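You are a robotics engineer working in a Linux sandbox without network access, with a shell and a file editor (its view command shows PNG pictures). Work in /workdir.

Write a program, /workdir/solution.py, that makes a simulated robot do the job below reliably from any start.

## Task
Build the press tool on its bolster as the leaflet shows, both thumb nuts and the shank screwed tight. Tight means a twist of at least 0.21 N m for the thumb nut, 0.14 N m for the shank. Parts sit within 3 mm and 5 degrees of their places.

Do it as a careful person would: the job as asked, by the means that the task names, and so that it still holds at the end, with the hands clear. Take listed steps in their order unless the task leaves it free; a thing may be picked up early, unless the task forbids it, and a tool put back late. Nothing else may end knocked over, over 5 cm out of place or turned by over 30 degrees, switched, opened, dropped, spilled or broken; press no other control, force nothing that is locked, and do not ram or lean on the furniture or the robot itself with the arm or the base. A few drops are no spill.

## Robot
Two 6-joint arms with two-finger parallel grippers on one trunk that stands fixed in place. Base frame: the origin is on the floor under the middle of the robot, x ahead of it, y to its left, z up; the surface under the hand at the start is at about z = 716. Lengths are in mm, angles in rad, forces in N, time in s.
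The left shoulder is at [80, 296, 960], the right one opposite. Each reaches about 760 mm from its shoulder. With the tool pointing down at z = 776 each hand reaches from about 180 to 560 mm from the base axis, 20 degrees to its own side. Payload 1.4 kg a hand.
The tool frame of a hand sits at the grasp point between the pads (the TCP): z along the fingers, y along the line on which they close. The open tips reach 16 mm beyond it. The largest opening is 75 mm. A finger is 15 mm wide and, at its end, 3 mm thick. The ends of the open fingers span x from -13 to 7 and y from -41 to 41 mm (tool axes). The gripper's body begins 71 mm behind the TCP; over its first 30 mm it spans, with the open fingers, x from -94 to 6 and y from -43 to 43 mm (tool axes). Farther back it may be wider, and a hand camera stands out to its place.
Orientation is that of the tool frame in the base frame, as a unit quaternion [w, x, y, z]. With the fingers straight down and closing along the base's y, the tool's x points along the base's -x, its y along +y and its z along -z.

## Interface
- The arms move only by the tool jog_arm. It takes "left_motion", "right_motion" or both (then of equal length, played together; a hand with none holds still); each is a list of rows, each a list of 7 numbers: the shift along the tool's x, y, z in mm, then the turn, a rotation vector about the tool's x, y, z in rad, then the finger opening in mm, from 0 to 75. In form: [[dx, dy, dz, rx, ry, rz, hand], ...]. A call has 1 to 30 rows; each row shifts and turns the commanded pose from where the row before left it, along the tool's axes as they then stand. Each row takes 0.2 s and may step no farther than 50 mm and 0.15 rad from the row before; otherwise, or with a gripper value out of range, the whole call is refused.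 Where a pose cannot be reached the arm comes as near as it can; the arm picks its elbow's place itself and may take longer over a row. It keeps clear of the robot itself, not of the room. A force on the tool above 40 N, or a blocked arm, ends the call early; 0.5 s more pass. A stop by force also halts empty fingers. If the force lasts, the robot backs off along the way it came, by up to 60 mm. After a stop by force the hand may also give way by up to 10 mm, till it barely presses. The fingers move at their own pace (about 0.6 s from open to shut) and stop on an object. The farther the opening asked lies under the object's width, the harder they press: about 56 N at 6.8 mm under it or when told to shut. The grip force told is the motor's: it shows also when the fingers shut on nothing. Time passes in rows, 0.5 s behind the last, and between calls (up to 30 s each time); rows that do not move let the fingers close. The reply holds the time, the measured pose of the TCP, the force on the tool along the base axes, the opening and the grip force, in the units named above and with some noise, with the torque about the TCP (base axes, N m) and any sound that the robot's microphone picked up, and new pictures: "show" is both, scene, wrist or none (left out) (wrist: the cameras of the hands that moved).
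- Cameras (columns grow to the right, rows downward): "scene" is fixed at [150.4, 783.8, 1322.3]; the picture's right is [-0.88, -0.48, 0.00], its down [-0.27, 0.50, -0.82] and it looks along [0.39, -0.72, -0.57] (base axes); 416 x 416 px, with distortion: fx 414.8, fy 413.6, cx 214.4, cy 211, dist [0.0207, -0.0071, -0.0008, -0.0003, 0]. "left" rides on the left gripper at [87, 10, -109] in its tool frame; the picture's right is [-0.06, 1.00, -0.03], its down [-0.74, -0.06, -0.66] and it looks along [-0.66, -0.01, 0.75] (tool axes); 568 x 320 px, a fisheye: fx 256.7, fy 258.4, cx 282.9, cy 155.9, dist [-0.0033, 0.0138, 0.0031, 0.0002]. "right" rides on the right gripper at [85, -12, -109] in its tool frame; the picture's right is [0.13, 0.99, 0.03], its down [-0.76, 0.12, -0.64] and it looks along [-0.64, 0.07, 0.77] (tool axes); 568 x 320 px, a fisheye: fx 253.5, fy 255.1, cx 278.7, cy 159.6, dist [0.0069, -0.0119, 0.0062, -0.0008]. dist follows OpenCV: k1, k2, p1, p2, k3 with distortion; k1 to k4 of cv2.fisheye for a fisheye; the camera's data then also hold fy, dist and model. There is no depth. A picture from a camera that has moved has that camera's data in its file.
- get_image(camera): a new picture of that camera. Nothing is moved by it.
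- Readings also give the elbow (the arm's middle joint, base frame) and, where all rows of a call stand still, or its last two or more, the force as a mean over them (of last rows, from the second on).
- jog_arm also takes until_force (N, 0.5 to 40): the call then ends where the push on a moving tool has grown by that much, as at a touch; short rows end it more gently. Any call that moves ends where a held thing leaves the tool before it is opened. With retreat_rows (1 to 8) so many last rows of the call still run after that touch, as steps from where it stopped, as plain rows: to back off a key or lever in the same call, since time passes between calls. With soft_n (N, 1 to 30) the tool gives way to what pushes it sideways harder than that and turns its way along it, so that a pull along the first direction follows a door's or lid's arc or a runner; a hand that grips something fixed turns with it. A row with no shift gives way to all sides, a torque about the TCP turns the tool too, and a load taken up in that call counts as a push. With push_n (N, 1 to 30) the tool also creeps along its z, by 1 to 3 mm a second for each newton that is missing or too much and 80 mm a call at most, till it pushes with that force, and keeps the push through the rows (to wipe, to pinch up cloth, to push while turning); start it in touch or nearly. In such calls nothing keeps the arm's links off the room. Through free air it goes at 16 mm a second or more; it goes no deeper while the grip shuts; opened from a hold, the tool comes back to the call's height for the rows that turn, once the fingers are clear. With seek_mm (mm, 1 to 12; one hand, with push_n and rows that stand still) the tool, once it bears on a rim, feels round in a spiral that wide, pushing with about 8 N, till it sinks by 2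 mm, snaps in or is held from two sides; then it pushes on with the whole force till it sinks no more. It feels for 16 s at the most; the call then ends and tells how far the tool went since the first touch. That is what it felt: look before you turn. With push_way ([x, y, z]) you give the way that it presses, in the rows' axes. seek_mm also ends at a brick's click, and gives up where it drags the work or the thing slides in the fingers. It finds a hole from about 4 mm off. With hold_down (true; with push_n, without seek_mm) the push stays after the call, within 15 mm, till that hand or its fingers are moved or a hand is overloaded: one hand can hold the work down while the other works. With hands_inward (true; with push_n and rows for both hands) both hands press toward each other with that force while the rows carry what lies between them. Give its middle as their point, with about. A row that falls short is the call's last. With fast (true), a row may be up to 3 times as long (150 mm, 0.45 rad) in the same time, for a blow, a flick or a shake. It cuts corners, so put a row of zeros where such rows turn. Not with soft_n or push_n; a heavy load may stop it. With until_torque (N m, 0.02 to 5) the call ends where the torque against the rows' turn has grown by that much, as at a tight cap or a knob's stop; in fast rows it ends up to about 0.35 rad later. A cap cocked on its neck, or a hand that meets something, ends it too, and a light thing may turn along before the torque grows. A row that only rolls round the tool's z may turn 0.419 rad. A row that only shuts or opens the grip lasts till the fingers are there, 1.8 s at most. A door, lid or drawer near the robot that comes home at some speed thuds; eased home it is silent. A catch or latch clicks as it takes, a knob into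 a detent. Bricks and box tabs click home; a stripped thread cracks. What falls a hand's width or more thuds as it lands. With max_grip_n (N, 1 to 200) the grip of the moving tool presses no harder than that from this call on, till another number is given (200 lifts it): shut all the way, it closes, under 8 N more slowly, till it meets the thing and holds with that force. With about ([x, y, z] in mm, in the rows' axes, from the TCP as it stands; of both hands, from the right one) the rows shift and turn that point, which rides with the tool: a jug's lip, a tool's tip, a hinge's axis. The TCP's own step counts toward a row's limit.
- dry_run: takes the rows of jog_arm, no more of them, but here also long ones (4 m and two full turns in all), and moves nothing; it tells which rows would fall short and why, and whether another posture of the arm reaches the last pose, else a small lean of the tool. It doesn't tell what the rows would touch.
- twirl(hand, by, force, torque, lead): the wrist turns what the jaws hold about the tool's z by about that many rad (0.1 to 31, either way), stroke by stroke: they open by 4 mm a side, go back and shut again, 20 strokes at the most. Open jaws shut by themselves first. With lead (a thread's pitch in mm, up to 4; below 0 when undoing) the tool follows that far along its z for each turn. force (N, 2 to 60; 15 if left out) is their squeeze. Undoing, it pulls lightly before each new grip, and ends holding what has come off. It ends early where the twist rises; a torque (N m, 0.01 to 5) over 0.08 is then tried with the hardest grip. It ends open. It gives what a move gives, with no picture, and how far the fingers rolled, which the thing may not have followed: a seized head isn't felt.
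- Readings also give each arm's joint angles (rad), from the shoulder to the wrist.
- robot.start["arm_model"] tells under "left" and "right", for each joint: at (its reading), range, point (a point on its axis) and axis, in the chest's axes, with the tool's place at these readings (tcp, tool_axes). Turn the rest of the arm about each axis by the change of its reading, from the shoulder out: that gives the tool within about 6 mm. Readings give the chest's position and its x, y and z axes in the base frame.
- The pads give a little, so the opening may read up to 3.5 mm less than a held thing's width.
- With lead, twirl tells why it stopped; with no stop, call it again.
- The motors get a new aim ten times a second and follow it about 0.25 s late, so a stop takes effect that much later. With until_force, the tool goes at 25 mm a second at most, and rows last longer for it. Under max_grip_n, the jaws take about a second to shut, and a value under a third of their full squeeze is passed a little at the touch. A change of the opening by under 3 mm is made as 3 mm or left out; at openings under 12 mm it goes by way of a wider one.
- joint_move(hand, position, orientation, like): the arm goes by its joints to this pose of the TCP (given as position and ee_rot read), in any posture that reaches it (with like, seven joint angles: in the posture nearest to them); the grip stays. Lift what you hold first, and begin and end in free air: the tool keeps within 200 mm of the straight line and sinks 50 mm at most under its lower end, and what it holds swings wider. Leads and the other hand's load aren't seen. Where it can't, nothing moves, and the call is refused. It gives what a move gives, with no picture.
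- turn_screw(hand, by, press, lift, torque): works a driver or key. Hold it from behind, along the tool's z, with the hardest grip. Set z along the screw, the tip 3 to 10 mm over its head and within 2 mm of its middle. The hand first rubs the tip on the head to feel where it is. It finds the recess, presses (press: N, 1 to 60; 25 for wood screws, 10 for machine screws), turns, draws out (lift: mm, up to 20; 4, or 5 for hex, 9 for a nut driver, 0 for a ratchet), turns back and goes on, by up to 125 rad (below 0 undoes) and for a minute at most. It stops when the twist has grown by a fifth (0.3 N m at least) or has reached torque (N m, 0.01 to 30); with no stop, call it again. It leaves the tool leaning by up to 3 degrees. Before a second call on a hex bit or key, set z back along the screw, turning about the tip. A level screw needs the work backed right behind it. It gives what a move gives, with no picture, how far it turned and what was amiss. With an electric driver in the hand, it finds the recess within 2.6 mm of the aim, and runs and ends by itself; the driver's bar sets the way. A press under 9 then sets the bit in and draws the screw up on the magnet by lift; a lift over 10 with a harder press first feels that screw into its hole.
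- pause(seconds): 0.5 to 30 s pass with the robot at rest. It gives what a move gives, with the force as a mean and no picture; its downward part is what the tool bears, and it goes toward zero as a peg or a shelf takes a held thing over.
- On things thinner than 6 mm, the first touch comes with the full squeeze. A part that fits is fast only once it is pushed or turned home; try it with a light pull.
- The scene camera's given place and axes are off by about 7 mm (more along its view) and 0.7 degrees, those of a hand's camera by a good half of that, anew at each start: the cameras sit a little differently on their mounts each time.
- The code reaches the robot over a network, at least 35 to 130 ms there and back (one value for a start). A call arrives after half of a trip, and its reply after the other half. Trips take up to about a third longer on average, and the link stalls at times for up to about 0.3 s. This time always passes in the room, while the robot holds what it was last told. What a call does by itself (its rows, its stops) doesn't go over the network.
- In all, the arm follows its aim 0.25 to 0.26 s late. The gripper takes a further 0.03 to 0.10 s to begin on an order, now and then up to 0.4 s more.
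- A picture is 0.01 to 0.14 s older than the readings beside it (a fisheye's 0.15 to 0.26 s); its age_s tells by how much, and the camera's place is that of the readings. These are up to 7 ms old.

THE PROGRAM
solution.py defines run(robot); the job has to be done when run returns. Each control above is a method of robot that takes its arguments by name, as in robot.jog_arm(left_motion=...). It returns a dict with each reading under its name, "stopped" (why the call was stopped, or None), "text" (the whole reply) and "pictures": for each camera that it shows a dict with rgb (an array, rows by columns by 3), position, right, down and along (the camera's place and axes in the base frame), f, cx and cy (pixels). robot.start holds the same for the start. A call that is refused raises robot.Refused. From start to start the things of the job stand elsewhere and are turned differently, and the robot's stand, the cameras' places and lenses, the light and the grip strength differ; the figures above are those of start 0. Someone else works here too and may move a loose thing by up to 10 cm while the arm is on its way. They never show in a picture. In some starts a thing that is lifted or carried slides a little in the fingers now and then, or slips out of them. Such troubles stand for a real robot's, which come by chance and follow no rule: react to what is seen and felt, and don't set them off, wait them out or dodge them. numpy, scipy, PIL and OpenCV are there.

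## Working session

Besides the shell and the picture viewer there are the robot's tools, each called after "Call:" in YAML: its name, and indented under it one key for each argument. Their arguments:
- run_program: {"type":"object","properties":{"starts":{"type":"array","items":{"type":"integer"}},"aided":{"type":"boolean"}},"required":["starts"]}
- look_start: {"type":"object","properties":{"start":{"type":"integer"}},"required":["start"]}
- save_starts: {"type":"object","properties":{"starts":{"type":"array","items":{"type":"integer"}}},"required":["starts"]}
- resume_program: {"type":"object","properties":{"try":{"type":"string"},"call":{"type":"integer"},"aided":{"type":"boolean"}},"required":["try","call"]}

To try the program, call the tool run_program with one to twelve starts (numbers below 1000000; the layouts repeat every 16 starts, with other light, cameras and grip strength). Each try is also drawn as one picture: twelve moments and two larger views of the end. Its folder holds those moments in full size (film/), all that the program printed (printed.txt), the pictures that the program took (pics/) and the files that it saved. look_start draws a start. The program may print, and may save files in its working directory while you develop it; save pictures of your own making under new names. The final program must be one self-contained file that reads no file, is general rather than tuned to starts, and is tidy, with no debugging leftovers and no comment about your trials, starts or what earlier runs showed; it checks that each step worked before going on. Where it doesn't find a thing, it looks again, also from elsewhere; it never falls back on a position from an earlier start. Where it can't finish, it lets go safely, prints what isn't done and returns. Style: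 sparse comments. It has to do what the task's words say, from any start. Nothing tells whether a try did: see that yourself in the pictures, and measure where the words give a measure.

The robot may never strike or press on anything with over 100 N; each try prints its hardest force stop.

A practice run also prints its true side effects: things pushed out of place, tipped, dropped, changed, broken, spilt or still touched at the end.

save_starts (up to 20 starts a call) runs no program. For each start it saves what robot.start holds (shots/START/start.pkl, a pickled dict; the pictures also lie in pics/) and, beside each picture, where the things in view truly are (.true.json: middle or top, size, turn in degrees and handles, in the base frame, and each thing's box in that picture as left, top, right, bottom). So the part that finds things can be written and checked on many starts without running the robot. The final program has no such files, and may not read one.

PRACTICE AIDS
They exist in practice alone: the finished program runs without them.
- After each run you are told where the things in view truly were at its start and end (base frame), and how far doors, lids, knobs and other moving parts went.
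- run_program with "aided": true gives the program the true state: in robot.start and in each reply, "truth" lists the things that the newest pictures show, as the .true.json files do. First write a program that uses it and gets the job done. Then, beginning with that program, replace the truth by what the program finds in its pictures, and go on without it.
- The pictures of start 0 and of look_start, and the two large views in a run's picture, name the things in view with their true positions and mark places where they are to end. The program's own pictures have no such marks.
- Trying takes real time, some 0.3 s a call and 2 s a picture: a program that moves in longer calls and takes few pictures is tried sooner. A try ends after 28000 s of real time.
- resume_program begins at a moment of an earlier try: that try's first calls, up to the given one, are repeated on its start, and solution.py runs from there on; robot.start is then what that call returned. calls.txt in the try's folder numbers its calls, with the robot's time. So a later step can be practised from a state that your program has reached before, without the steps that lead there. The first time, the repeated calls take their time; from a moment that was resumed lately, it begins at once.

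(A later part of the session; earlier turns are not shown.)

```bash
cd /workdir; cat src/e_parts.py src/f_bench.py
```

```text
# ---------------------------------------------------------------- the parts

def row(*items):
    """(x, diameter, bottom, top) items, mirrored along a plate's middle line."""
    return [(side * x, 0, *rest) for x, *rest in items for side in ((1, -1) if x else (1,))]


# Sizes hold for a set of size 1. The first block or round is the piece that has the colour.
Kind = namedtuple("Kind", "count colour blocks rounds bores bevel", defaults=[0.0])
DOWEL_X, PILLAR_X, PUNCH_X = 38, 68, 19
RACK_SLOTS = [("dowel", -78), ("dowel", -26), ("pillar", 26), ("pillar", 78)]
RACK_ROW, RACK_FLOOR = 28, 4
KINDS = {
    "bolster": Kind(1, "grey", [(184, 90, 0, 22)], [], row((PILLAR_X, 16.4, 4, 22), (DOWEL_X, 10.4, 4, 22))),
    "punch plate": Kind(1, "blue", [(176, 48, 0, 14)], row((DOWEL_X, 7.8, 14, 48)),
                        row((PILLAR_X, 23.6, 0, 14), (PUNCH_X, 8.2, 0, 14), (0, 12.2, 0, 14)), 0.8),
    "die plate": Kind(1, "grey", [(104, 48, 0, 14)], [],
                      row((DOWEL_X, 10.6, 0, 14), (PUNCH_X, 8.5, 0, 14), (0, 12.5, 0, 14))),
    "stripper plate": Kind(1, "red", [(104, 48, 0, 10)], [],
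                           row((DOWEL_X, 10.6, 0, 10), (PUNCH_X, 9.5, 0, 10), (0, 13.5, 0, 10))),
    "head plate": Kind(1, "black", [(100, 48, 0, 12)], [], row((DOWEL_X, 8.9, 0, 12), (0, 10.1, 0, 12))),
    "spring": Kind(2, "green", [], row((0, 27, 0, 44)), row((0, 18.8, 0, 43)), 1.5),
    "bush": Kind(2, "gold", [], row((0, 22.6, 5.5, 19.5), (0, 17.5, 19.5, 24), (0, 30.2, 0, 5.5)), row((0, 16.2, 0, 24)), 0.7),
    "spacer": Kind(2, "gold", [], row((0, 22, 0, 10)), row((0, 10.6, 0, 10)), 0.8),
    "thumb nut": Kind(2, "grey", [], row((0, 27.5, 4.8, 15.6), (0, 18.5, 0, 4.8)), row((0, 8.9, 0, 15.6)), 0.8),
    "thin punch": Kind(2, "black", [], row((0, 13.8, 38, 48), (0, 7.8, 0, 38)), []),
    "thick punch": Kind(1, "black", [], row((0, 17.8, 38, 48), (0, 11.8, 0, 38)), []),
    "shank": Kind(1, "grey", [], row((0, 24.8, 10, 54.2), (0, 24.7, 26, 32), (0, 9.3, 0, 10)), [], (1.4, 0, 0.7)),
    "dowel": Kind(2, "grey", [], row((0, 9.8, 0, 58)), [], 1.0),
    "pillar": Kind(2, "grey", [], row((0, 15.8, 0, 100)), [], 1.0),
    "rack": Kind(1, "wood", [(204, 100, 0, 24)], [],
                 [(x, side * RACK_ROW, bore, RACK_FLOOR, 24)
                  for side, bores in ((1, (12, 10, 14, 10)), (-1, (12, 12, 18, 18)))
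                  for (_, x), bore in zip(RACK_SLOTS, bores)]),
}


class Shape:
    """A part's form, standing on z = 0, made of blocks (length, width, bottom, top) and
    of rounds and bores (x, y, diameter, bottom, top)."""

    def __init__(self, kind, size):
        self.blocks = np.reshape(kind.blocks, (-1, 4)) * size
        self.rounds = np.reshape(kind.rounds, (-1, 5)) * size
        self.bores = np.reshape(kind.bores, (-1, 5)) * size
        self.solids, lines, skin = [], [], []
        for length, width, *levels in self.blocks:
            ends = corners((-length / 2, length / 2), (-width / 2, width / 2), levels)
            self.solids.append(Solid(ends))
            lines += [segment(a, b, 4) for a, b in itertools.combinations(ends, 2) if (a != b).sum() == 1]
            skin.append(corners(*(np.linspace(-a / 2, a / 2, int(a / 5)) for a in (length, width)), levels[1:]))
        for x, y, diameter, *levels in self.rounds:
            rim = spokes(16) * diameter / 2 + [x, y, 0]
            self.solids.append(Solid(np.vstack([rim + z * Z for z in levels])))
            skin += [rim + z * Z for z in np.linspace(*levels, int(np.ptp(levels) / 7 + 2))]
        circles = [(x, y, diameter, z) for x, y, diameter, *levels in self.bores for z in levels]
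        inset = 0.5 if len(self.bores) == 1 else 1.0
        for (x, y, diameter, bottom, top), bevel in zip(self.rounds, np.resize(kind.bevel, len(self.rounds))):
            circles += [(x, y, diameter - bevel, bottom + bevel / 2),
                        (x, y, diameter - 2 * inset * bevel, top - (1 - inset) * bevel)]
        for x, y, diameter, z in circles:
            out = spokes(int(8 + diameter))
            lines.append((out * diameter / 2 + [x, y, z], cross(Z, out)))
        self.points, self.tangents = (np.vstack(column) for column in zip(*lines))
        self.skin = np.vstack(skin + [self.points] * len(self.blocks))
        self.height = self.points[:, 2].max()
        self.sag = min(14, self.height / 4)  # room that is left under it, as it may slide in the fingers
        self.round = not len(self.blocks)
        self.width = self.rounds[0, 2] if self.round else self.blocks[0, 1]
        self.volume = (sum(length * width * (top - bottom) for length, width, bottom, top in self.blocks)
                       + sum(sign * np.pi / 4 * diameter ** 2 * (top - bottom)
                             for sign, items in ((1, self.rounds), (-1, self.bores)) for *_, diameter, bottom, top in items))

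    def outline(self, eye):
        """Points on the edges that show from eye, and their directions."""
        lines = [(self.points, self.tangents)]
        for x, y, diameter, bottom, top in self.rounds:
            to_eye = eye[:2] - [x, y]
            for sign in (1, -1):
                side = spokes(1, heading(to_eye) + sign * np.arccos(min(1, diameter / 2 / norm(to_eye))))[0]
                lines.append(segment(*(side * diameter / 2 + [x, y, z] for z in (bottom, top)), 3.5))
        points, tangents = (np.vstack(column) for column in zip(*lines))
        shown = ~np.any([solid.hides(eye, points + 0.8 * unit(eye - points), -0.05) for solid in self.solids], 0)
        return points[shown], tangents[shown]

    @cached_property
    def rests(self):
        """The poses in which it can lie on the bench: upright, on its side and upside down."""
        hull = Solid(np.vstack([solid.points for solid in self.solids]))
        sides = hull.planes[abs(hull.planes[:, 2]) < 0.5]
        side = sides[np.argmax(sides[:, :3] @ hull.centre + sides[:, 3]), :3]
        down = np.array([norm(side[:2]), 0, side[2]]) if self.round else side
        turns = np.eye(3), rot(unit(cross(down, -Z)) * np.arccos(-down[2])), rot(np.pi * X)
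        return [frame([*-(R @ hull.centre)[:2], -(hull.points @ R[2]).min()], R) for R in turns]


class Part:
    def __init__(self, name, shape, T):
        self.name, self.shape, self.colour = name, shape, KINDS[name].colour
        self.cue = "gleam" if self.colour == "gold" else self.colour
        self.put(T)

    def put(self, T):
        self.T = T
        self.solids = [solid.at(T) for solid in self.shape.solids]
        self.skin = carry(T, self.shape.skin)
        self.centre = carry(T, self.shape.height / 2 * Z)
        self.lying = self.shape.round and abs(T[2, 2]) < 0.8

    def at(self, T):
        return Part(self.name, self.shape, T)

    def distance(self, points):
        return np.min([solid.distance(points) for solid in self.solids], 0)

    def gap_to(self, other):
        if norm(self.centre - other.centre) > 240:
            return np.inf
        return min(self.distance(other.skin).min(), other.distance(self.skin).min())

    def outline(self, view, others):
        points, tangents = self.shape.outline(carry(inv(self.T), view.eye))
        points, tangents = carry(self.T, points), tangents @ self.T[:3, :3].T
        seen = view.sees(points + 0.8 * unit(view.eye - points), [s for p in others if p is not self for s in p.solids])
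        return points[seen], tangents[seen]

    def rims(self, view, others):
        """The outline without the edges that run along the part's axis."""
        points, tangents = self.outline(view, others)
        across = abs(tangents @ self.T[:3, 2]) < 0.9
        return points[across], tangents[across]

    def tint(self, view, others):
        """The share of its coloured piece that shows in that colour."""
        solid = self.solids[0]
        points = self.skin[abs(solid.distance(self.skin)) < 0.5] * 0.92 + 0.08 * solid.centre
        seen = view.sees(points + 2.5 * unit(view.eye - points), [s for p in others if p is not self for s in p.solids])
        return view.shows(self.colour, view.pixels(points[seen])[None]).mean() if seen.sum() > 3 else 0.0

    def stripe(self, view, others, shifts):
        """How far its colour runs along its axis and stops at its ends, for each shift."""
        points = carry(self.T, np.outer(np.arange(-10, self.shape.height + 10, 0.7), Z))
        beyond = self.distance(points) > 0
        seen = view.sees(points, [s for p in others if p is not self for s in p.solids])
        seen &= ~beyond | view.sees(points, self.solids)
        return (abs(view.shows(self.colour, view.pixels(points + shifts[:, None])) - beyond) - 0.7) @ seen

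    def coloured(self, points):
        """Which of the points, seen from above, are on its coloured top; and that top's height."""
        level = self.solids[0].points[:, 2].max() - 1.5
        local = carry(inv(self.T), points * [1, 1, 0] + level * Z)
        on_top = self.shape.solids[0].distance(local) < 0
        for x, y, diameter, *_ in self.shape.bores:
            on_top &= norm(local[..., :2] - [x, y]) > diameter / 2
        return on_top, level


def move_all(parts, motion):
    for part in parts:
        part.put(motion @ part.T)


def joint_outline(parts, view, others):
    return [np.vstack(column) for column in zip(*(part.outline(view, {*parts, *others}) for part in parts))]


def best_shift(parts, views, others, radius, step=2.0):
    """The level shift within radius at which parts agree best with the pictures, and how well."""
    steps = np.arange(-int(radius / step), int(radius / step) + 1) * step
    shifts, total, count = corners(steps, steps, [0]), np.zeros(len(steps) ** 2), 10
    for view in views:
        points, tangents = joint_outline(parts, view, others)
        total, count = total + view.agreement(points, tangents, shifts), count + len(points)
        total += sum(part.stripe(view, others, shifts) for part in parts if part.lying and part.colour == "grey")
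    best = np.argmax(total - 0.7 * norm(shifts))
    return total[best] / count, shifts[best]


def fit_pose(parts, views, others, spread, axes=None, reaches=(3, 2, 1.5, 1.5)):
    """Moves parts as one onto the pictures' edges; spread is for shifts, turns (along axes) and size.

    Returns the correction, its covariance and the share of the outline that fits.
    """
    axes = frame(parts[0].T[:3, 3]) if axes is None else axes
    poses = [part.T for part in parts]

    def motion(x):
        return axes @ frame(x[:3], rot(x[3:6])) @ inv(axes)

    def outlines(x):
        for part, T in zip(parts, poses):
            part.put(motion(x) @ T)
        for view in views:
            points, tangents = joint_outline(parts, view, others)
            local = carry(inv(motion(x) @ axes), points)
            model = partial(lambda local, y: carry(motion(y) @ axes, local * (1 + y[6])), local)
            yield view, model(x), tangents, model

    x, covariance, share = fit_outlines(outlines, np.maximum(np.append(spread, 0)[:7], 1e-5), reaches)
    for part, T in zip(parts, poses):
        part.put(motion(x) @ T)
    return x, covariance, share


# ---------------------------------------------------------------- what is on the bench

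CELL = 3.0
CELLS = np.dstack(np.meshgrid(np.arange(90, 870, CELL), np.arange(-690, 690, CELL), [0], indexing="ij"))
ON_BENCH = [2, 2, 0, 0, 0, 0.06]
ANYHOW = [2, 2, 2, 0.08, 0.08, 0.08]
LEANS = [(0, 0), (1, 0), (0.5, 0.2), (0.5, -0.2), (0.9, 0.4), (0.9, -0.4)]  # share of a ledge's height, and slope
LYING_TURNS = np.add.outer([0, np.pi], np.linspace(-0.5, 0.5, 11)).ravel()
LEAFLET_LEAN = 0.44


def cells_of(points):
    return tuple(((points - CELLS[0, 0])[..., :2] / CELL).round().astype(int).clip(0, np.array(CELLS.shape[:2]) - 1).T)


def poll(shots, colour, points):
    """The share of the pictures that show a colour at each point."""
    votes, voices = 0.0, 0.03
    for shot in shots:
        pixels, rays = shot.pixels(points), shot.eye - points
        weight = shot.sample(pixels, shot.open_pixels) * (norm(rays) < 620) * abs(rays[..., 2]) * 250 ** 2 / norm(rays) ** 3
        votes, voices = votes + weight * shot.shows(colour, pixels), voices + weight
    return (votes / voices).astype(np.float32)


def likeness(part, shots, yaws, ground=CELLS):
    """For each yaw and cell, how far the colours suggest that the part lies there."""
    steps = np.arange(-int(norm(part.skin[:, :2]).max() / CELL) - 5, 0) * CELL
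    steps = np.concatenate([steps, [0], -steps[::-1]])
    around = corners(steps, steps, [0]).reshape(len(steps), -1, 3)
    votes = poll(shots, part.cue, ground + part.coloured(around)[1] * Z)
    shadow = Solid(np.vstack([part.solids[0].points * [1, 1, 0] + z * Z for z in (-1, 1)]))
    maps = []
    for yaw in yaws:
        inner, outer = part.coloured(around @ rot(yaw * Z))[0], abs(shadow.distance(around @ rot(yaw * Z)) - 11) < 4
        maps.append(cv2.filter2D(votes, -1, inner / max(inner.sum(), 1) - outer / outer.sum()))
    return np.array(maps)


def peaks(heights, count, least):
    heights = blur(heights.astype(np.float32), 0.6)
    rows, cols = np.nonzero((heights == cv2.dilate(heights, np.ones((9, 9)))) & (heights > least))
    return sorted(zip(rows, cols), key=lambda cell: -heights[cell])[:count]


def nearest_views(shots, point, count=6):
    framing = [shot for shot in shots if shot.sees(point + 15 * spokes(4)).any() and norm(shot.eye - point) < 620]
    return sorted(framing, key=lambda shot: norm(shot.eye - point))[:count]


class Bench:
    """The knots, the leaflet and the parts, as far as they are known."""

    def __init__(self, shots):
        self.marks = calibrate(shots)
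        self.parts, self.built, self.missed = [], [], []
        self.resize(0.97)
        self.leaflet = self.find_leaflet(shots)
        patches = ndimage.label(ndimage.binary_opening(poll(shots, "wood", CELLS) > 0.5, np.ones((7, 7))))[0]
        wood = cv2.findNonZero((patches == 1 + np.bincount(patches.ravel())[1:].argmax()).astype(np.uint8))
        top = cv2.fillConvexPoly(np.zeros(patches.shape, np.uint8), cv2.convexHull(wood), 1)
        self.margin = ndimage.distance_transform_edt(top) * CELL
        plates = [part for name in list(KINDS)[:5] for _, part in self.candidates(name, shots)[:1]]
        fits = [fit_pose([part], nearest_views(shots, part.centre, 8), [], ON_BENCH + [0.04], reaches=(4, 3, 2, 1.5, 1.5))
                for part in plates]
        self.resize(self.size * (1 + np.median([x[6] for x, _, share in fits if share > 0.7] or [0])))

    def resize(self, size):
        self.size = size
        self.shapes = {name: Shape(kind, size) for name, kind in KINDS.items()}

    def new(self, name, T):
        return Part(name, self.shapes[name], T)

    def named(self, name):
        return [part for part in self.parts if part.name == name]

    def missing(self):
        return [name for name, kind in KINDS.items() if len(self.named(name)) < kind.count]

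    def loose(self, part):
        return self.group(part)[0].name not in ("bolster", "rack")

    def forget(self, part):
        self.parts.remove(part)
        self.missed.append(part)

    def doubts(self, part):
        """How often such a part has been missed at this place."""
        return sum(p.name == part.name and norm(p.centre - part.centre) < 6 for p in self.missed)

    def find_leaflet(self, shots):
        """A wedge behind the straight edge where bench wood meets leaning paper."""
        paper, wood = poll(shots, "grey", CELLS), poll(shots, "wood", CELLS)
        shape = Shape(Kind(1, "grey", [(40, 330, 0, 2)], [], []), 1.0).solids[0]
        steps = np.arange(-60, 61) * CELL
        around = corners(steps, steps, [1]).reshape(len(steps), -1, 3)
        best = -1.0, None
        for yaw in np.arange(-0.6, 0.6, 0.025):
            behind, before = (shape.distance(around @ rot(yaw * Z) + d * X) < 0 for d in (-20, 20))
            merit = (cv2.filter2D(paper - wood, -1, behind / behind.sum(), borderType=cv2.BORDER_CONSTANT)
                     + cv2.filter2D(wood, -1, before / before.sum(), borderType=cv2.BORDER_CONSTANT)) - CELLS[..., 0] / 2000
            if merit.max() > best[0]:
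                best = merit.max(), frame(CELLS.reshape(-1, 3)[merit.argmax()], rot(yaw * Z))
        face = best[1] @ frame(R=rot(LEAFLET_LEAN * Y))
        across = np.arange(-360, 361, CELL)
        strip = carry(face, corners([0], across, range(6, 40, 3))).reshape(len(across), -1, 3)
        gain = np.cumsum((poll(shots, "grey", strip) - poll(shots, "wood", strip) * 0.7 - 0.1).mean(1))
        ends = across[gain[across < -165].argmin()] - 8, across[across > 165][gain[across > 165].argmax()] + 8
        return Solid(np.vstack([carry(face, corners([-3], ends, (0, 340))), carry(best[1], corners([190], ends, [0]))]))

    def evidence(self, part, views):
        """How surely pictures show the part where it is thought to be; None if it is out of sight."""
        others = [p for p in self.parts if p is not part]
        grid = corners(*(np.linspace(a.min(), a.max(), 12)[1:-1] for a in part.solids[0].points.T[:2]), [0])
        on_top, level = part.coloured(grid)
        spots, votes = grid[on_top] + level * Z, []
        for view in views:
            seen = view.sees(spots, [solid for p in others for solid in p.solids])
            if seen.sum() > 0.4 * len(seen):
                votes.append(view.shows(part.colour, view.pixels(spots[seen])[None]).mean())
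        return best_shift([part], views, others, 0)[0] * min(1.0, 0.3 + np.mean(votes)) if votes else None

    def settle(self, parts, views, radius, turns=(0,), ledge=0.0):
        """Moves parts as one to where they show best, within radius, by one of the turns, and maybe onto a ledge."""
        others, centre = [p for p in self.parts if p not in parts], parts[0].solids[0].centre
        steps = 32 * np.arange(-(radius // 32), radius // 32 + 1)
        motions = [nudged(np.eye(4), jump, turn * Z, centre)
                   @ nudged(np.eye(4), lift * ledge * Z, slope * cross(Z, parts[0].T[:3, 2]), centre)
                   for jump in corners(steps, steps, [0]) for turn in turns for lift, slope in (LEANS if ledge else LEANS[:1])]
        tried = [best_shift([p.at(motion @ p.T) for p in parts], views, others, min(radius, 16)) for motion in motions]
        ranked = [frame(tried[k][1]) @ motions[k] for k in np.argsort([-merit for merit, _ in tried])]
        move_all(parts, next((m for m in ranked if not ledge or self.vacant(parts[0].at(m @ parts[0].T))), ranked[0]))
        return fit_pose(parts, views, others, ANYHOW if ledge else ON_BENCH, frame(parts[0].centre))[2]

    def group(self, part):
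        """The part with all that moves along with it, the carrier first."""
        racks = [[rack] + [p for p in self.parts if p.shape.round and rack.distance(p.T[:3, 3]) < 0]
                 for rack in self.named("rack")]
        return next(list(parts) for parts in (self.built, *racks, [part]) if part in parts)

    def align(self, shot, parts, spread):
        """Moves the shot so that it shows the parts where they are thought to be; returns how well they fit."""
        before = parts[0].T
        x, _, share = fit_pose(parts, [shot], self.parts, spread)
        motion = before @ inv(parts[0].T)
        move_all(parts, motion)
        if share > 0.4:
            shot.move(motion)
        note("  align", len(parts), x[:6] * [1, 1, 1, 1e3, 1e3, 1e3], share)
        return share

    def register(self, shot, slack=1.0):
        """Finds where a picture was taken from, by the knots and the large parts around."""
        count = locate(shot, self.marks, slack)
        note("  look", count, shot.wobble * [1, 1, 1, 1e3, 1e3, 1e3])
        large = [p for p in self.parts if not p.shape.round and p not in (shot.arm.held, shot.arm.partner.held)
                 and norm(p.centre - shot.eye) < 400 and shot.sees(p.skin).mean() > 0.15]
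        if large:
            large.sort(key=lambda p: norm(p.centre - shot.tool[:3, 3]))
            if self.align(shot, large, WOBBLE * (1 if count >= 5 else 2)) < 0.6 and count < 6:
                merit, shift = best_shift(large, [shot], self.parts, 16)
                note("!! coarse", merit, shift)
                if merit > 0.25:
                    shot.move(frame(-shift))
                    self.align(shot, large, 4 * WOBBLE)
        return shot

    def ground(self):
        """The cells, raised onto the plates and the rack."""
        ground = CELLS.copy()
        for block in (part.solids[0] for part in self.parts if not part.shape.round):
            under = block.distance(CELLS + block.centre[2] * Z) < 0
            ground[under, 2] = ground[under, 2].clip(block.points[:, 2].max())
        return ground

    def candidates(self, name, shots, any_face=False):
        """(evidence, part) for the places where such a part may lie, the likeliest first."""
        shape, ground, found = self.shapes[name], self.ground(), []
        for face, odds in zip((1, 0, 2) if name == "shank" else (0, 1, 2), (1.0, 0.9, 0.8)[:3 if any_face else 1]):
            rest = shape.rests[face]
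            on_end = abs(rest[2, 2]) > 0.9
            yaws = [0.0] if shape.round and on_end else np.arange(0, np.pi * (2 - on_end), 0.2 if shape.round else 0.06)
            turns = [0] if len(yaws) == 1 else [-0.03, 0, 0.03] if on_end else LYING_TURNS
            maps = likeness(self.new(name, rest), shots, yaws, ground if shape.round else CELLS)
            heights = maps.max(0) * (self.margin > 4)
            for cell in peaks(heights, 5 + 7 * (len(yaws) == 1), 0.15):
                part = self.new(name, frame(CELLS[cell], rot(yaws[maps[:, cell[0], cell[1]].argmax()] * Z)) @ rest)
                views = nearest_views(shots, part.centre)
                ledge = ground[..., 2][cells_of(part.skin)].max() * shape.round
                if views and self.vacant(part.at(nudged(part.T, ledge * Z)), 6):
                    self.settle([part], views, 6, turns, ledge)
                    weight = (1 if on_end else heights[cell] / heights.max()) * odds * 0.7 ** self.doubts(part)
                    found.append((weight * (self.evidence(part, views) or 0.0), part))
        return sorted(found, key=lambda entry: -entry[0])

    def vacant(self, part, overlap=2.5):
        return self.leaflet.distance(part.centre) > 0 and all(part.gap_to(other) > -overlap for other in self.parts)

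    def find_rack(self, shots):
        """The rack shows by the bright tops of the pins that stand in it."""
        slots = [(name, np.array([x, -RACK_ROW, RACK_FLOOR]) * self.size) for name, x in RACK_SLOTS]
        tops = {name: cv2.dilate(likeness(self.new(name, frame(p * Z)), shots, [0.0])[0], np.ones((3, 3)))
                for name, p in slots[1:3]}
        yaws = np.arange(0, 2 * np.pi, 0.04)
        maps = np.array([sum(np.roll(tops[name].clip(0, 0.6), -(rot(yaw * Z) @ p / CELL).round().astype(int)[:2], (0, 1))
                             for name, p in slots) for yaw in yaws])
        for cell in peaks(maps.max(0) * (self.margin > 35), 12, 0.5):
            T = frame(CELLS[cell], rot(yaws[maps[:, cell[0], cell[1]].argmax()] * Z))
            parts = [self.new("rack", T)] + [self.new(name, T @ frame(p)) for name, p in slots]
            if self.settle(parts, nearest_views(shots, T[:3, 3] + 40 * Z, 8), 6, (-0.04, 0, 0.04)) > 0.55:
                self.parts += parts
                return

    def find(self, shots, least, any_face):
        """Adds the missing parts for which the shots give at least this much evidence."""
        if "rack" in self.missing():
            self.find_rack(shots)
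        for large in (True, False):
            views = [shot.without(self.parts) for shot in shots]
            found = [entry for name in self.missing() if name != "rack" and self.shapes[name].round != large
                     for entry in self.candidates(name, views, any_face)]
            for evidence, part in sorted(found, key=lambda entry: -entry[0]):
                ok = evidence > least and part.name in self.missing() and self.vacant(part)
                note("cand", part.name, round(evidence, 2), part.centre.round(), ok, self.vacant(part))
                if ok:
                    self.parts.append(part)
```

```bash
cd /workdir; cat src/b_view.py | head -200; cat exp/ed.py; cat lg sm
```

```text
# ---------------------------------------------------------------- pictures

def blur(image, sigma):
    return cv2.GaussianBlur(image, (0, 0), sigma)


class View:
    """A fisheye picture with the camera's pose T and the solids that block its sight."""

    def __init__(self, picture, T, blockers=(), white=1.0):
        self.rgb = (np.asarray(picture["rgb"]) / white).astype(np.float32)
        self.focal = np.array([picture["f"], picture["fy"]])
        self.middle = np.array([picture["cx"], picture["cy"]])
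        self.lens = np.array(picture["dist"])[3::-1]
        self.T = T
        self.blockers = list(blockers)

    @property
    def eye(self):
        return self.T[:3, 3]

    def stretch(self, angle):
        return 1 + angle ** 2 * np.polyval(self.lens, angle ** 2)

    def pixels(self, points):
        p = (points - self.eye) @ self.T[:3, :3]
        r = norm(p[..., :2]) + 1e-9
        angle = np.arctan2(r, p[..., 2]).clip(0, 1.4)
        return p[..., :2] * (angle * self.stretch(angle) / r)[..., None] * self.focal + self.middle

    def on_level(self, pixels, z=0.0):
        p = (pixels - self.middle) / self.focal
        angle = norm(p)
        for _ in range(8):
            angle = norm(p) / self.stretch(angle)
        rays = np.concatenate([unit(p) * np.sin(angle)[..., None], np.cos(angle)[..., None]], -1) @ self.T[:3, :3].T
        return self.eye + rays * ((z - self.eye[2]) / rays[..., 2])[..., None]

    def inside(self, pixels, margin=3):
        size = np.array(self.rgb.shape[1::-1])
        framed = ((pixels > margin) & (pixels < size - 1 - margin)).all(-1)
        return framed & (norm(pixels - self.middle) < size[0] / 2 - 10 - margin)

    def sees(self, points, others=()):
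        seen = self.inside(self.pixels(points))
        rays = unit(points - self.eye)
        for solids, grow in ((self.blockers, 0.9), (others, 0.0)):
            if solids and seen.any():
                ways, radii = np.array([s.centre for s in solids]) - self.eye, np.array([s.radius for s in solids])
                near = (ways ** 2).sum(1) - (rays @ ways.T) ** 2 < (radii + 2) ** 2
                for k in np.flatnonzero(near[seen].any(0)):
                    seen &= ~solids[k].hides(self.eye, points, grow)
        return seen

    def sample(self, pixels, image=None):
        pixels = np.asarray(pixels, np.float32)
        return cv2.remap(self.rgb if image is None else image, pixels[..., 0], pixels[..., 1],
                         cv2.INTER_CUBIC, borderMode=cv2.BORDER_REPLICATE)

    def beside(self, solids):
        """1 where the picture does not show these solids."""
        mask, steps = np.ones(self.rgb.shape[:2], np.uint8), np.linspace(0, 1, 5)[:, None, None, None]
        for solid in solids:
            points = (solid.points[:, None] * steps + solid.points * (1 - steps)).reshape(-1, 3)
            cv2.fillConvexPoly(mask, cv2.convexHull(self.pixels(points).round().astype(np.int32)), 0)
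        return mask

    @cached_property
    def open_pixels(self):
        """1 where the picture shows the room rather than the hand or the lens's rim."""
        rows, cols = np.indices(self.rgb.shape[:2])
        mask = self.inside(np.dstack([cols, rows]), 1) * self.beside(self.blockers)
        return cv2.erode(mask, np.ones((7, 7))).astype(np.float32)

    @cached_property
    def colours(self):
        hue, purity, light = cv2.split(cv2.cvtColor(blur(self.rgb, 0.8) + 3, cv2.COLOR_RGB2HSV))
        wood = (hue > 12) & (hue < 65) & (purity > 0.16) & (light > 30)
        light = light / np.median(np.append(light[wood], 120))
        usual = cv2.blur(np.dstack([hue, purity, wood]) * wood[..., None], (61, 61))
        usual_hue, usual_purity, _ = cv2.split(usual / (usual[..., 2:] + 1e-3))
        warm = ((hue < 65) | (hue > 350)) & (purity > 0.2)
        return {"wood": wood,
                "gold": warm,
                "gleam": warm & ((purity > usual_purity + 0.1) | (abs(hue - usual_hue) > 9) | (norm(self.grain) > 0.45)),
                "grey": (purity < 0.15) & (light > 0.45),
                "black": (purity < 0.25) & (light < 0.55),
                "red": ((hue < 18) | (hue > 345)) & (purity > 0.6),
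                "blue": (abs(hue - 220) < 25) & (purity > 0.45),
                "green": (abs(hue - 135) < 40) & (purity > 0.28)}

    @cached_property
    def grain(self):
        """Edge strength from 0 to 1, as a vector at twice the angle of the edge's normal."""
        smooth, light = blur(self.rgb, 0.7), 8 * (norm(blur(self.rgb, 2)) + 30)[..., None]
        across, down = cv2.Sobel(smooth, -1, 1, 0) / light, cv2.Sobel(smooth, -1, 0, 1) / light
        doubled = np.dstack([(across ** 2 - down ** 2).sum(-1), 2 * (across * down).sum(-1)])
        return blur(doubled / (norm(doubled) + 0.04 ** 2)[..., None], 0.8)

    def without_edges(self, outlines):
        """A copy of the view that is blind to the hands and to the edges along known outlines."""
        view = copy.copy(self)
        view.grain = self.grain * self.open_pixels[..., None]
        for points, tangents in outlines:
            ends = np.stack([self.pixels(points + reach * tangents) for reach in (-1.5, 1.5)], 1)
            cv2.polylines(view.grain, list((16 * ends).round().astype(np.int32)), False, 0, 2, cv2.LINE_8, 4)
        return view

    def without(self, parts):
        """A copy of the view that is blind to the edges and the colours of known parts."""
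        parts = [part for part in parts if self.inside(self.pixels(part.skin)).any()]
        view = self.without_edges([part.outline(self, parts) for part in parts])
        view.colours = dict(self.colours)
        for part in parts:
            view.colours[part.cue] = view.colours[part.cue] * self.beside(part.solids)
        return view

    def shows(self, colour, pixels):
        return self.sample(pixels, self.colours[colour].astype(np.float32))

    def agreement(self, points, tangents, shifts):
        """How well an outline follows the picture's edges, summed over its points, for each shift."""
        if not len(points):
            return np.zeros(len(shifts))
        across, down = self.normals(points, tangents)[1].T
        doubled = np.column_stack([across ** 2 - down ** 2, 2 * across * down])
        return (self.sample(self.pixels(points + shifts[:, None]), self.grain) * doubled).sum((1, 2))

    def plan(self, corner, shape, z=0.0, step=1.0):
        """The picture laid onto a level grid (rows along x), and where that is valid."""
        coarse = np.indices((shape[0] // 4, shape[1] // 4)) * 4 + 1.5
        points = np.dstack([corner[0] + coarse[0] * step, corner[1] + coarse[1] * step, 0 * coarse[0] + z])
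        pixels = cv2.resize(self.pixels(points).astype(np.float32), shape[::-1], interpolation=cv2.INTER_LINEAR)
        laid = self.sample(pixels, np.dstack([self.rgb, self.open_pixels]))
        return laid[..., :3].clip(0, 255), laid[..., 3] > 0.9

    def normals(self, points, tangents):
        pixels = self.pixels(points)
        along = unit(self.pixels(points + 0.1 * tangents) - pixels)
        return pixels, along[..., ::-1] * [1, -1]

    def edges(self, pixels, normals, reach):
        """How far along each normal the likeliest edge lies, and how far to trust it."""
        steps = np.arange(-int(2 * reach) - 3, int(2 * reach) + 4) / 2
        line = pixels[:, None] + steps[:, None] * normals[:, None]
        aside = 0.6 * normals[:, None, ::-1] * [1, -1]
        colour = (self.sample(line + aside) + self.sample(line - aside)) / 2
        change = norm(colour[:, 4:] + colour[:, 3:-1] - colour[:, 1:-3] - colour[:, :-4]) / 1.5
        change /= norm(colour).mean(1, keepdims=True) + 30
        before, here, after = change[:, :-2], change[:, 1:-1], change[:, 2:]
        merit = np.sqrt(here) * ((here >= before) & (here > after)) * np.exp(-0.7 * (steps[3:-3] / reach) ** 2)
        best = np.arange(len(pixels)), merit.argmax(1)
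        bend = np.maximum(2 * here[best] - before[best] - after[best], 1e-6)
        where = steps[3:-3][best[1]] + (0.25 * (after[best] - before[best]) / bend).clip(-0.5, 0.5)
        ahead, behind = norm(colour[:, 6:])[best], norm(colour[:, :-6])[best]
        glare = 0.33 * (ahead - behind) / (ahead + behind + 1)  # the bright side spills over the dark one
        return where + glare, ((here[best] - 0.04) / 0.16).clip(0, 1) * (merit[best] > 0)


def fit_outlines(outlines, spread, reaches=(4, 3, 2, 1.5, 1.5)):
    """Fits parameters of zero mean and the given spread to the edges in pictures.

    outlines(x) lists (view, points, tangents, points as a function of x) for what is in sight at x.
    Returns x, its covariance and the share of the outline that lies on edges.
    """
    spread = np.array(spread, float)
    x = np.zeros(len(spread))
    prior = np.diag(spread ** -2)
    information, share = prior, 0.0
    for reach in reaches:
        slopes, misses, trusts = [], [], []
        for view, points, tangents, model in outlines(x):
            if len(points):
                pixels, normals = view.normals(points, tangents)
                miss, trust = view.edges(pixels, normals, reach)
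                moved = view.pixels(np.array([model(x + d) for d in np.diag(spread * 1e-3)]))
                slopes.append(((moved - pixels) * normals).sum(-1).T / (spread * 1e-3))
                misses.append(miss)
                trusts.append(trust)
        if not slopes:
            return x, inv(prior), 0.0
        J, miss, trust = np.vstack(slopes), np.concatenate(misses), np.concatenate(trusts)
        step = 0 * x
        for width in np.linspace(reach, 0.3 * reach, 5):
            weight = 2 * trust / (1 + ((miss - J @ step) / width) ** 2) ** 2
            information = (J.T * weight) @ J + prior
            step = solve(information, (J.T * weight) @ miss - prior @ x)
        x = x + step
        share = np.mean(np.minimum(2 * trust, 1) * (abs(miss - J @ step) < 0.8))
    return x, inv(information), share


import glob
def sub(key,*pairs):
    f=glob.glob(f'/workdir/src/{key}_*.py')[0];s=open(f).read()
    for a,b in zip(pairs[::2],pairs[1::2]):
        if '…' in a:
            p,q=a.split('…');assert s.count(p)==1,(s.count(p),p);i=s.index(p);j=s.index(q,i+len(p)) if q else len(s)
            s=s[:i]+b+s[j:]
        else:
            assert s.count(a)==1,(s.count(a),a);s=s.replace(a,b)
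    open(f,'w').write(s)
#!/bin/bash
/workdir/sq < /workdir/runs/$1/log.txt
#!/bin/bash
# summary of a run: sm 011 3 5 ...
r=$1; shift
for s in "$@"; do echo -n "== $s"; ./lg ${r}_start$s/ | grep -E "PECK|SEEN|GRIP|!!|TROUBLE|TIGHT|lower [1-9]" | sed -e 's/ plate//; s/thin punch/thin/; s/thick punch/thick/; s/thumb nut/nut/; s/^\[\([0-9]*\) [0-9]*\]/\1/' | tr -d '[]' | awk -v from=${FROM:-0} '$1>=from{ if ($2=="GRIP") printf "\n%s %s g%.1f",$1,$3,$4; else if ($2=="PECK") printf " P(%s %s %.1f)",$10,$11,$12; else if ($2=="lower") printf " L%d:%s",$3,$6; else if ($2=="SEEN") printf " S%.1f(%s %s %s) m%d/%d e%s",$4,$9,$10,$11,$6,$7,$8; else printf " %s",$0}'; echo; done
```

```bash
cd /workdir; grep -E "SWEEP|TROUBLE" runs/034_start220/log.txt | head -12; grep -E "SWEEP|TROUBLE" runs/034_start208/log.txt | head -12; cat exp/t20.py; cat exp/par.sh; cat exp/res.py
```

```text
[816 1168] TROUBLE the right arm was stopped: stopped in row 6 (right hand): the held thing left the tool; the commanded pose is now the measured one 
[1001 1440] TROUBLE something is in the punch plate's way 
[1121 1598] TROUBLE something is in the punch plate's way 
[1388 2002] TROUBLE the head plate is not where it was 
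[1549 2225] SWEEP 8 left 0.63
[1739 2534] SWEEP 11 left 0.21
[1846 2728] SWEEP 11 left 0.21
[1885 2768] SWEEP 9 left 0.73
[1929 2814] SWEEP 11 left 0.21
[2008 2909] SWEEP 9 left 0.42
[2010 2915] TROUBLE the left arm cannot reach that far 
[2010 2915] SWEEP 9 left 0.42
[329 546] TROUBLE the stripper plate is not where it was 
[941 1636] TROUBLE something is in the head plate's way 
[970 1685] TROUBLE Number of samples, -2, must be non-negative. Traceback (most recent call last):
[1080 1894] SWEEP 12 right 0.21
[1091 1919] TROUBLE the right arm cannot reach that far 
[1091 1919] SWEEP 12 left 0.21
[1197 2131] SWEEP 13 left 0.21
[1259 2276] SWEEP 12 left 0.21
[1377 2411] SWEEP 12 left 0.21
[1425 2467] SWEEP 13 left 0.21
[1493 2562] SWEEP 12 left 0.21
[1555 2698] SWEEP 12 left 0.21
from off import *
import off,types
np.set_printoptions(precision=1)
L=[];off.note=lambda *a:L.append(a)
def fake(s):
    arms=survey_of(s)[0];b=pickle.load(open(f'cache/b{s}.pkl','rb'));b.built=b.named('bolster');b.missed=[]
    b.resize(b.size);renew(b.parts,b.size)
    for a in arms:
        a.__class__=Arm;a.sign=1 if a.side=='left' else -1;a.berths={"other arm":45,"body":25}
        a.parking=frame([200, 500 * a.sign, 230], tool_axes(0.9 * a.sign));a.held=None;a.grasp=np.eye(4)
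        a.q=a.postures(a.parking);a.command=a.q.copy();a.gap=a.opening=0;a.bias[:]=0
    arms[0].partner,arms[1].partner=arms[::-1]
    return arms,b
def goal_of(bench,step,x):
    return Builder.seat(types.SimpleNamespace(bench=bench),step,x)
if __name__=='__main__':
  for s in map(int,sys.argv[1:]):
    arms,bench=fake(s);size=bench.size;out=[];t=time.time()
    for step in STEPS:
        for x in step.places:
            goal=goal_of(bench,step,x)
            c=[p for p in bench.named(step.name) if p not in bench.built]
            if not c: continue
            part=min(c,key=lambda p:norm(p.T[:3,3]-goal.T[:3,3]));txt=[];cost=0
            for _ in range(5):
                stops=next(filter(None,next_moves(bench,arms,part,goal)),None)
                if not stops: txt.append('FAIL'+str(part.centre.round()));cost=99;break
                a,b=stops;u=L[-1][2];cost+=u[0][3]+u[1][3]+2
                txt.append((a.part.name[:3]+'!')*(a.part is not part)+'LR'[u[0][1]]+str(u[0][2])+'^'*int(b.lift>0))
                a.part.put(b.seat.T)
                if b.seat is goal: break
            else: txt.append('LOOP')
            if cost>6.5: out.append(step.name[:3]+':'+'>'.join(txt)+f'({cost-2:.1f})')
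            part.put(goal.T);bench.built.append(part)
            if step.thread:
                try:
                    S=Screwing(bench,arms,part,goal,step.thread);out.append(f'[{L[-1][1]}{L[-1][2][0]}{np.degrees(L[-1][3]):.0f}]')
                except Failure: out.append('[NOSCREW]')
                part.put(goal.T@frame(-step.thread.length*Z))
    print(s%16,round(time.time()-t),*out)
#!/bin/bash
# par.sh script args... : splits args over two processes
export OMP_NUM_THREADS=1; s=$1; shift; n=$(( ($# + 1) / 2 ))
python $s "${@:1:$n}" > /tmp/a.txt 2>&1 & python $s "${@:$((n+1))}" > /tmp/b.txt 2>&1; wait; cat /tmp/a.txt /tmp/b.txt | sed 's/np.float64//g' | tr -d "'" | cut -c1-${W:-260}
def resumed(robot):
    job=undump(STATE,robot)
    job.arms[0].partner, job.arms[1].partner = job.arms[::-1]
    job.bench.resize(job.bench.size)
    for p in job.bench.parts:
        p.shape=job.bench.shapes[p.name];p.put(p.T)
    for arm in job.arms:
        arm.read(robot.start)
    if hasattr(job,'tasks'): job.tasks=[(a,next(s for s in STEPS if s.name==t.name),x) for a,t,x in job.tasks]
    return job
def experiment(robot):
    job=resumed(robot)
    try: job.build()
    except Failure as why: note("FAILURE",why);print("FAILURE",why)
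    job.retire()
```

```bash
cd /workdir; grep -h " slide " runs/03[34]_start*/log.txt | awk '{print $4,$5,$6}' | sort -k3 -n -r | head -14; cat exp/t58.py | head -30; cat exp/t33.py; cat exp/t39.py
```

```text
0.00 4 4.35
19.62 6 4.09
0.00 9 3.88
0.00 5 1.97
0.00 30 0.50
0.00 1 -0.05
0.00 3 -0.94
0.00 -1 -1.00
0.00 2 -1.35
0.00 0 -1.43
0.00 -2 -1.75
0.00 0 -2.13
0.00 -1 -2.13
0.00 2 -2.16
from off import *
import off
L=[];off.note=lambda *a:L.append(a)
n=0
for s in sys.argv[1:]:
    for f in sorted(glob.glob(f'../runs/032_start{s}/*_sight.pkl')):
        shots,parts,part,seat=undump(open(f,'rb').read())
        if (part.T-seat.T)[2,3]>max(seat.mouths)+7:
            H=Hold(types.SimpleNamespace(parts=parts),shots[0].arm);H.slide(shots,0);n+=1
            if L[-1][3]>-1.5:
                u=L[-1];H.track(shots);print(s,f[-14:-10],part.name,u[2],round(u[3],1),*L[-1][1:])
print(n)
from off import *
import off
L=[]
off.note=lambda *a:L.append(a)
for s in map(int,sys.argv[1:]):
    arms,shots,marks,_=survey_of(s);off.calibrate=lambda shots:marks;L.clear()
    t=time.time();b=Bench(shots);b.find(shots,.24,False);b.find(shots,.2,True)
    pickle.dump(b,open(f'cache/b{s}.pkl','wb'))
    f=lambda a:f"{a[1]} {a[2]} {a[3][0]:.0f},{a[3][1]:.0f}"+(f",{a[3][2]:.0f}" if a[1]=='shank' else '')
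    C=[a for a in L if a[0]=='cand']
    print(s,round(time.time()-t),round(b.size,3),b.missing() or '','; '.join(f(a) for a in C if a[4] and a[2]<0.4),'|','; '.join(f(a)+'*'*bool(a[5]) for a in C if not a[4] and (a[2]>0.4 or a[5] and a[2]>0.15)))
# re-finding one part from the 4 nearest survey shots with any face
from t20 import *
for s in map(int,sys.argv[1:]):
    arms,bench=fake(s);shots=survey_of(s)[1];out=[];t=time.time()
    for part in [p for p in bench.parts if bench.loose(p)]:
        bench.parts.remove(part);near=part.centre*[1,1,0]+[40,30,0]
        order=sorted(shots,key=lambda h:norm(h.eye-near)+400*(1-h.sees(near+50*spokes(6)).mean()));res='none'
        for n,least in ((6,.32),(10,.28),(99,.22)):
            del L[:]
            bench.find(order[:n],least,True)
            if part.name not in bench.missing():
                new=bench.parts.pop();c=[l for l in L if l[0]=='cand']
                up=new.T[2,2]*part.T[2,2];sym=len(part.solids)==1
                good=norm(new.centre-part.centre)<3 and (abs(new.T[:3,2]@part.T[:3,2]) if sym else new.T[:3,2]@part.T[:3,2])>0.9
                res='' if good and n==6 else f'{n}'+('' if good else f'BAD{c[0][2]}/{c[1][2]},d{norm(new.centre-part.centre):.0f},z{new.T[2,2]:.0f}');break
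        if res: out.append(part.name[:4]+':'+res)
        bench.parts.append(part)
    print(s%16,round(time.time()-t),*out,flush=True)
```

```bash
cd /workdir; grep -A2 -E " slide (0.00 4 4.35|19.62 6 4.09|0.00 9 3.88|0.00 5 1.97|0.00 30 0.50)" runs/03[34]_start*/log.txt | cut -c1-170; cd exp; export OMP_NUM_THREADS=1; ./par.sh t58.py 192 193 195 196 197 198 199 200 202 205 206 207
```

```text
runs/034_start209/log.txt:[694 911]   slide 0.00 30 0.50
runs/034_start209/log.txt-[694 911]   track [0. 0.] 0 [-0.  -0.1 -0.   0.3 -0.  -0. ] 0.28
runs/034_start209/log.txt-[694 911]   SIGHT [-4.2  2.3 71. ] [ 3.3  5.1 -3.1]
--
runs/034_start216/log.txt:[429 656]   slide 0.00 9 3.88
runs/034_start216/log.txt-[429 656]   track [2. 0.] 0 [ 0.2  0.  -0.2  0.5 -1.6  0. ] 0.67
runs/034_start216/log.txt-[429 656]   SIGHT [ 1.9  2.1 95.3] [-0.   2.3  5.3]
--
runs/034_start219/log.txt:[948 1442]   slide 0.00 5 1.97
runs/034_start219/log.txt-[948 1442]   track [3. 1.] 0 [ 0.3 -0.   0.2  0.2  4.5  0. ] 0.48
runs/034_start219/log.txt-[948 1442]   SIGHT [-3.6  4.5 39.3] [ 9.4 12.2  6.3]
--
runs/034_start220/log.txt:[755 1088]   slide 0.00 4 4.35
runs/034_start220/log.txt-[755 1088]   track [-3.  0.] 0 [-0.5 -0.2 -0.   0.3 -9.1  0. ] 0.51
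runs/034_start220/log.txt-[755 1088]   SIGHT [ 0.6  4.8 52.1] [6.7 3.6 2.2]
--
runs/034_start220/log.txt:[1121 1598]   slide 19.62 6 4.09
runs/034_start220/log.txt-[1121 1598]   track [-1. -2.] 57 [-0.5 -0.2  0.3 -0.5 -3.3  2.8] 0.86
runs/034_start220/log.txt-[1121 1598]   SIGHT [14.1 -8.3 49.4] [  9.  -36.4  -3.1]
195 0247 spacer 3 -1.4 [0. 0.] 0 [ -0.01  -0.07   0.01  -0.07 -11.83  -0.  ] 0.86694294
196 0532 spring 19 7.4 [0. 0.] 0 [ 0.28  0.13  0.7  -0.7   3.03  0.  ] 0.5714286
196 0538 spring 19 9.6 [-1.  0.] 0 [ 0.31  0.12  0.34 -0.78  0.51  0.  ] 0.64413035
196 0545 spring 15 3.2 [ 1. -1.] 0 [ 0.04 -0.26  0.39  1.05 -6.44 -0.  ] 0.5436288
196 0551 spring 15 3.9 [0. 0.] 22 [-0.09 -0.4   0.49  1.26 -5.28 -0.  ] 0.6349578
196 0558 spring 15 4.0 [0. 0.] 0 [ -0.39  -0.22   0.38   0.92 -11.95  -0.  ] 0.49209952
196 0564 spring 15 2.7 [0. 0.] 22 [ 0.2  -0.26  0.47  0.82  0.69 -0.  ] 0.5488428
196 0571 spring 25 4.8 [1. 0.] 0 [-0.41 -0.33  0.41  1.27 -1.28 -0.  ] 0.44444445
196 0579 spring 13 0.6 [0. 0.] 22 [ 0.21 -0.46  0.47  1.71  1.75 -0.  ] 0.6422815
196 0588 spring 9 0.7 [0. 0.] 0 [-0.43 -0.39 -0.04  1.09  3.96 -0.  ] 0.53343827
197 0364 pillar 0 -1.0 [0. 0.] 0 [ 0.01  0.04 -0.    1.09 -0.56  0.  ] 0.8359899
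198 0477 pillar 24 9.5 [0. 0.] 0 [ 0.05  0.07  0.1  -1.41 -0.1  -0.  ] 0.70771384
198 0529 pillar 17 7.8 [0. 0.] 0 [ 0.23  0.05  0.63 -2.72 -7.12 -0.  ] 0.88672507
198 0536 pillar 16 6.6 [0. 0.] 0 [-0.06 -0.06 -0.6  -2.91 -0.08 -0.  ] 0.8609455
198 0544 pillar 16 7.0 [0. 0.] 0 [-0.28 -0.1  -1.09 -4.23 -1.25 -0.  ] 0.79860973
198 0552 pillar 16 6.8 [0. 0.] 0 [-0.01 -0.07 -0.97 -3.8  -0.44 -0.  ] 0.82261366
136
199 0536 spring -1 -1.0 [0. 0.] 0 [ 0.04 -0.01  0.15 -0.02  8.18 -0.  ] 0.8235294
200 0437 pillar -2 -1.5 [0. 0.] 0 [ 0.03 -0.1  -0.05  0.31  0.13  0.  ] 0.29036507
200 0730 spring 1 -0.3 [0. 0.] 0 [-0.02  0.04  0.13 -0.12  1.57 -0.  ] 0.90625
145
```

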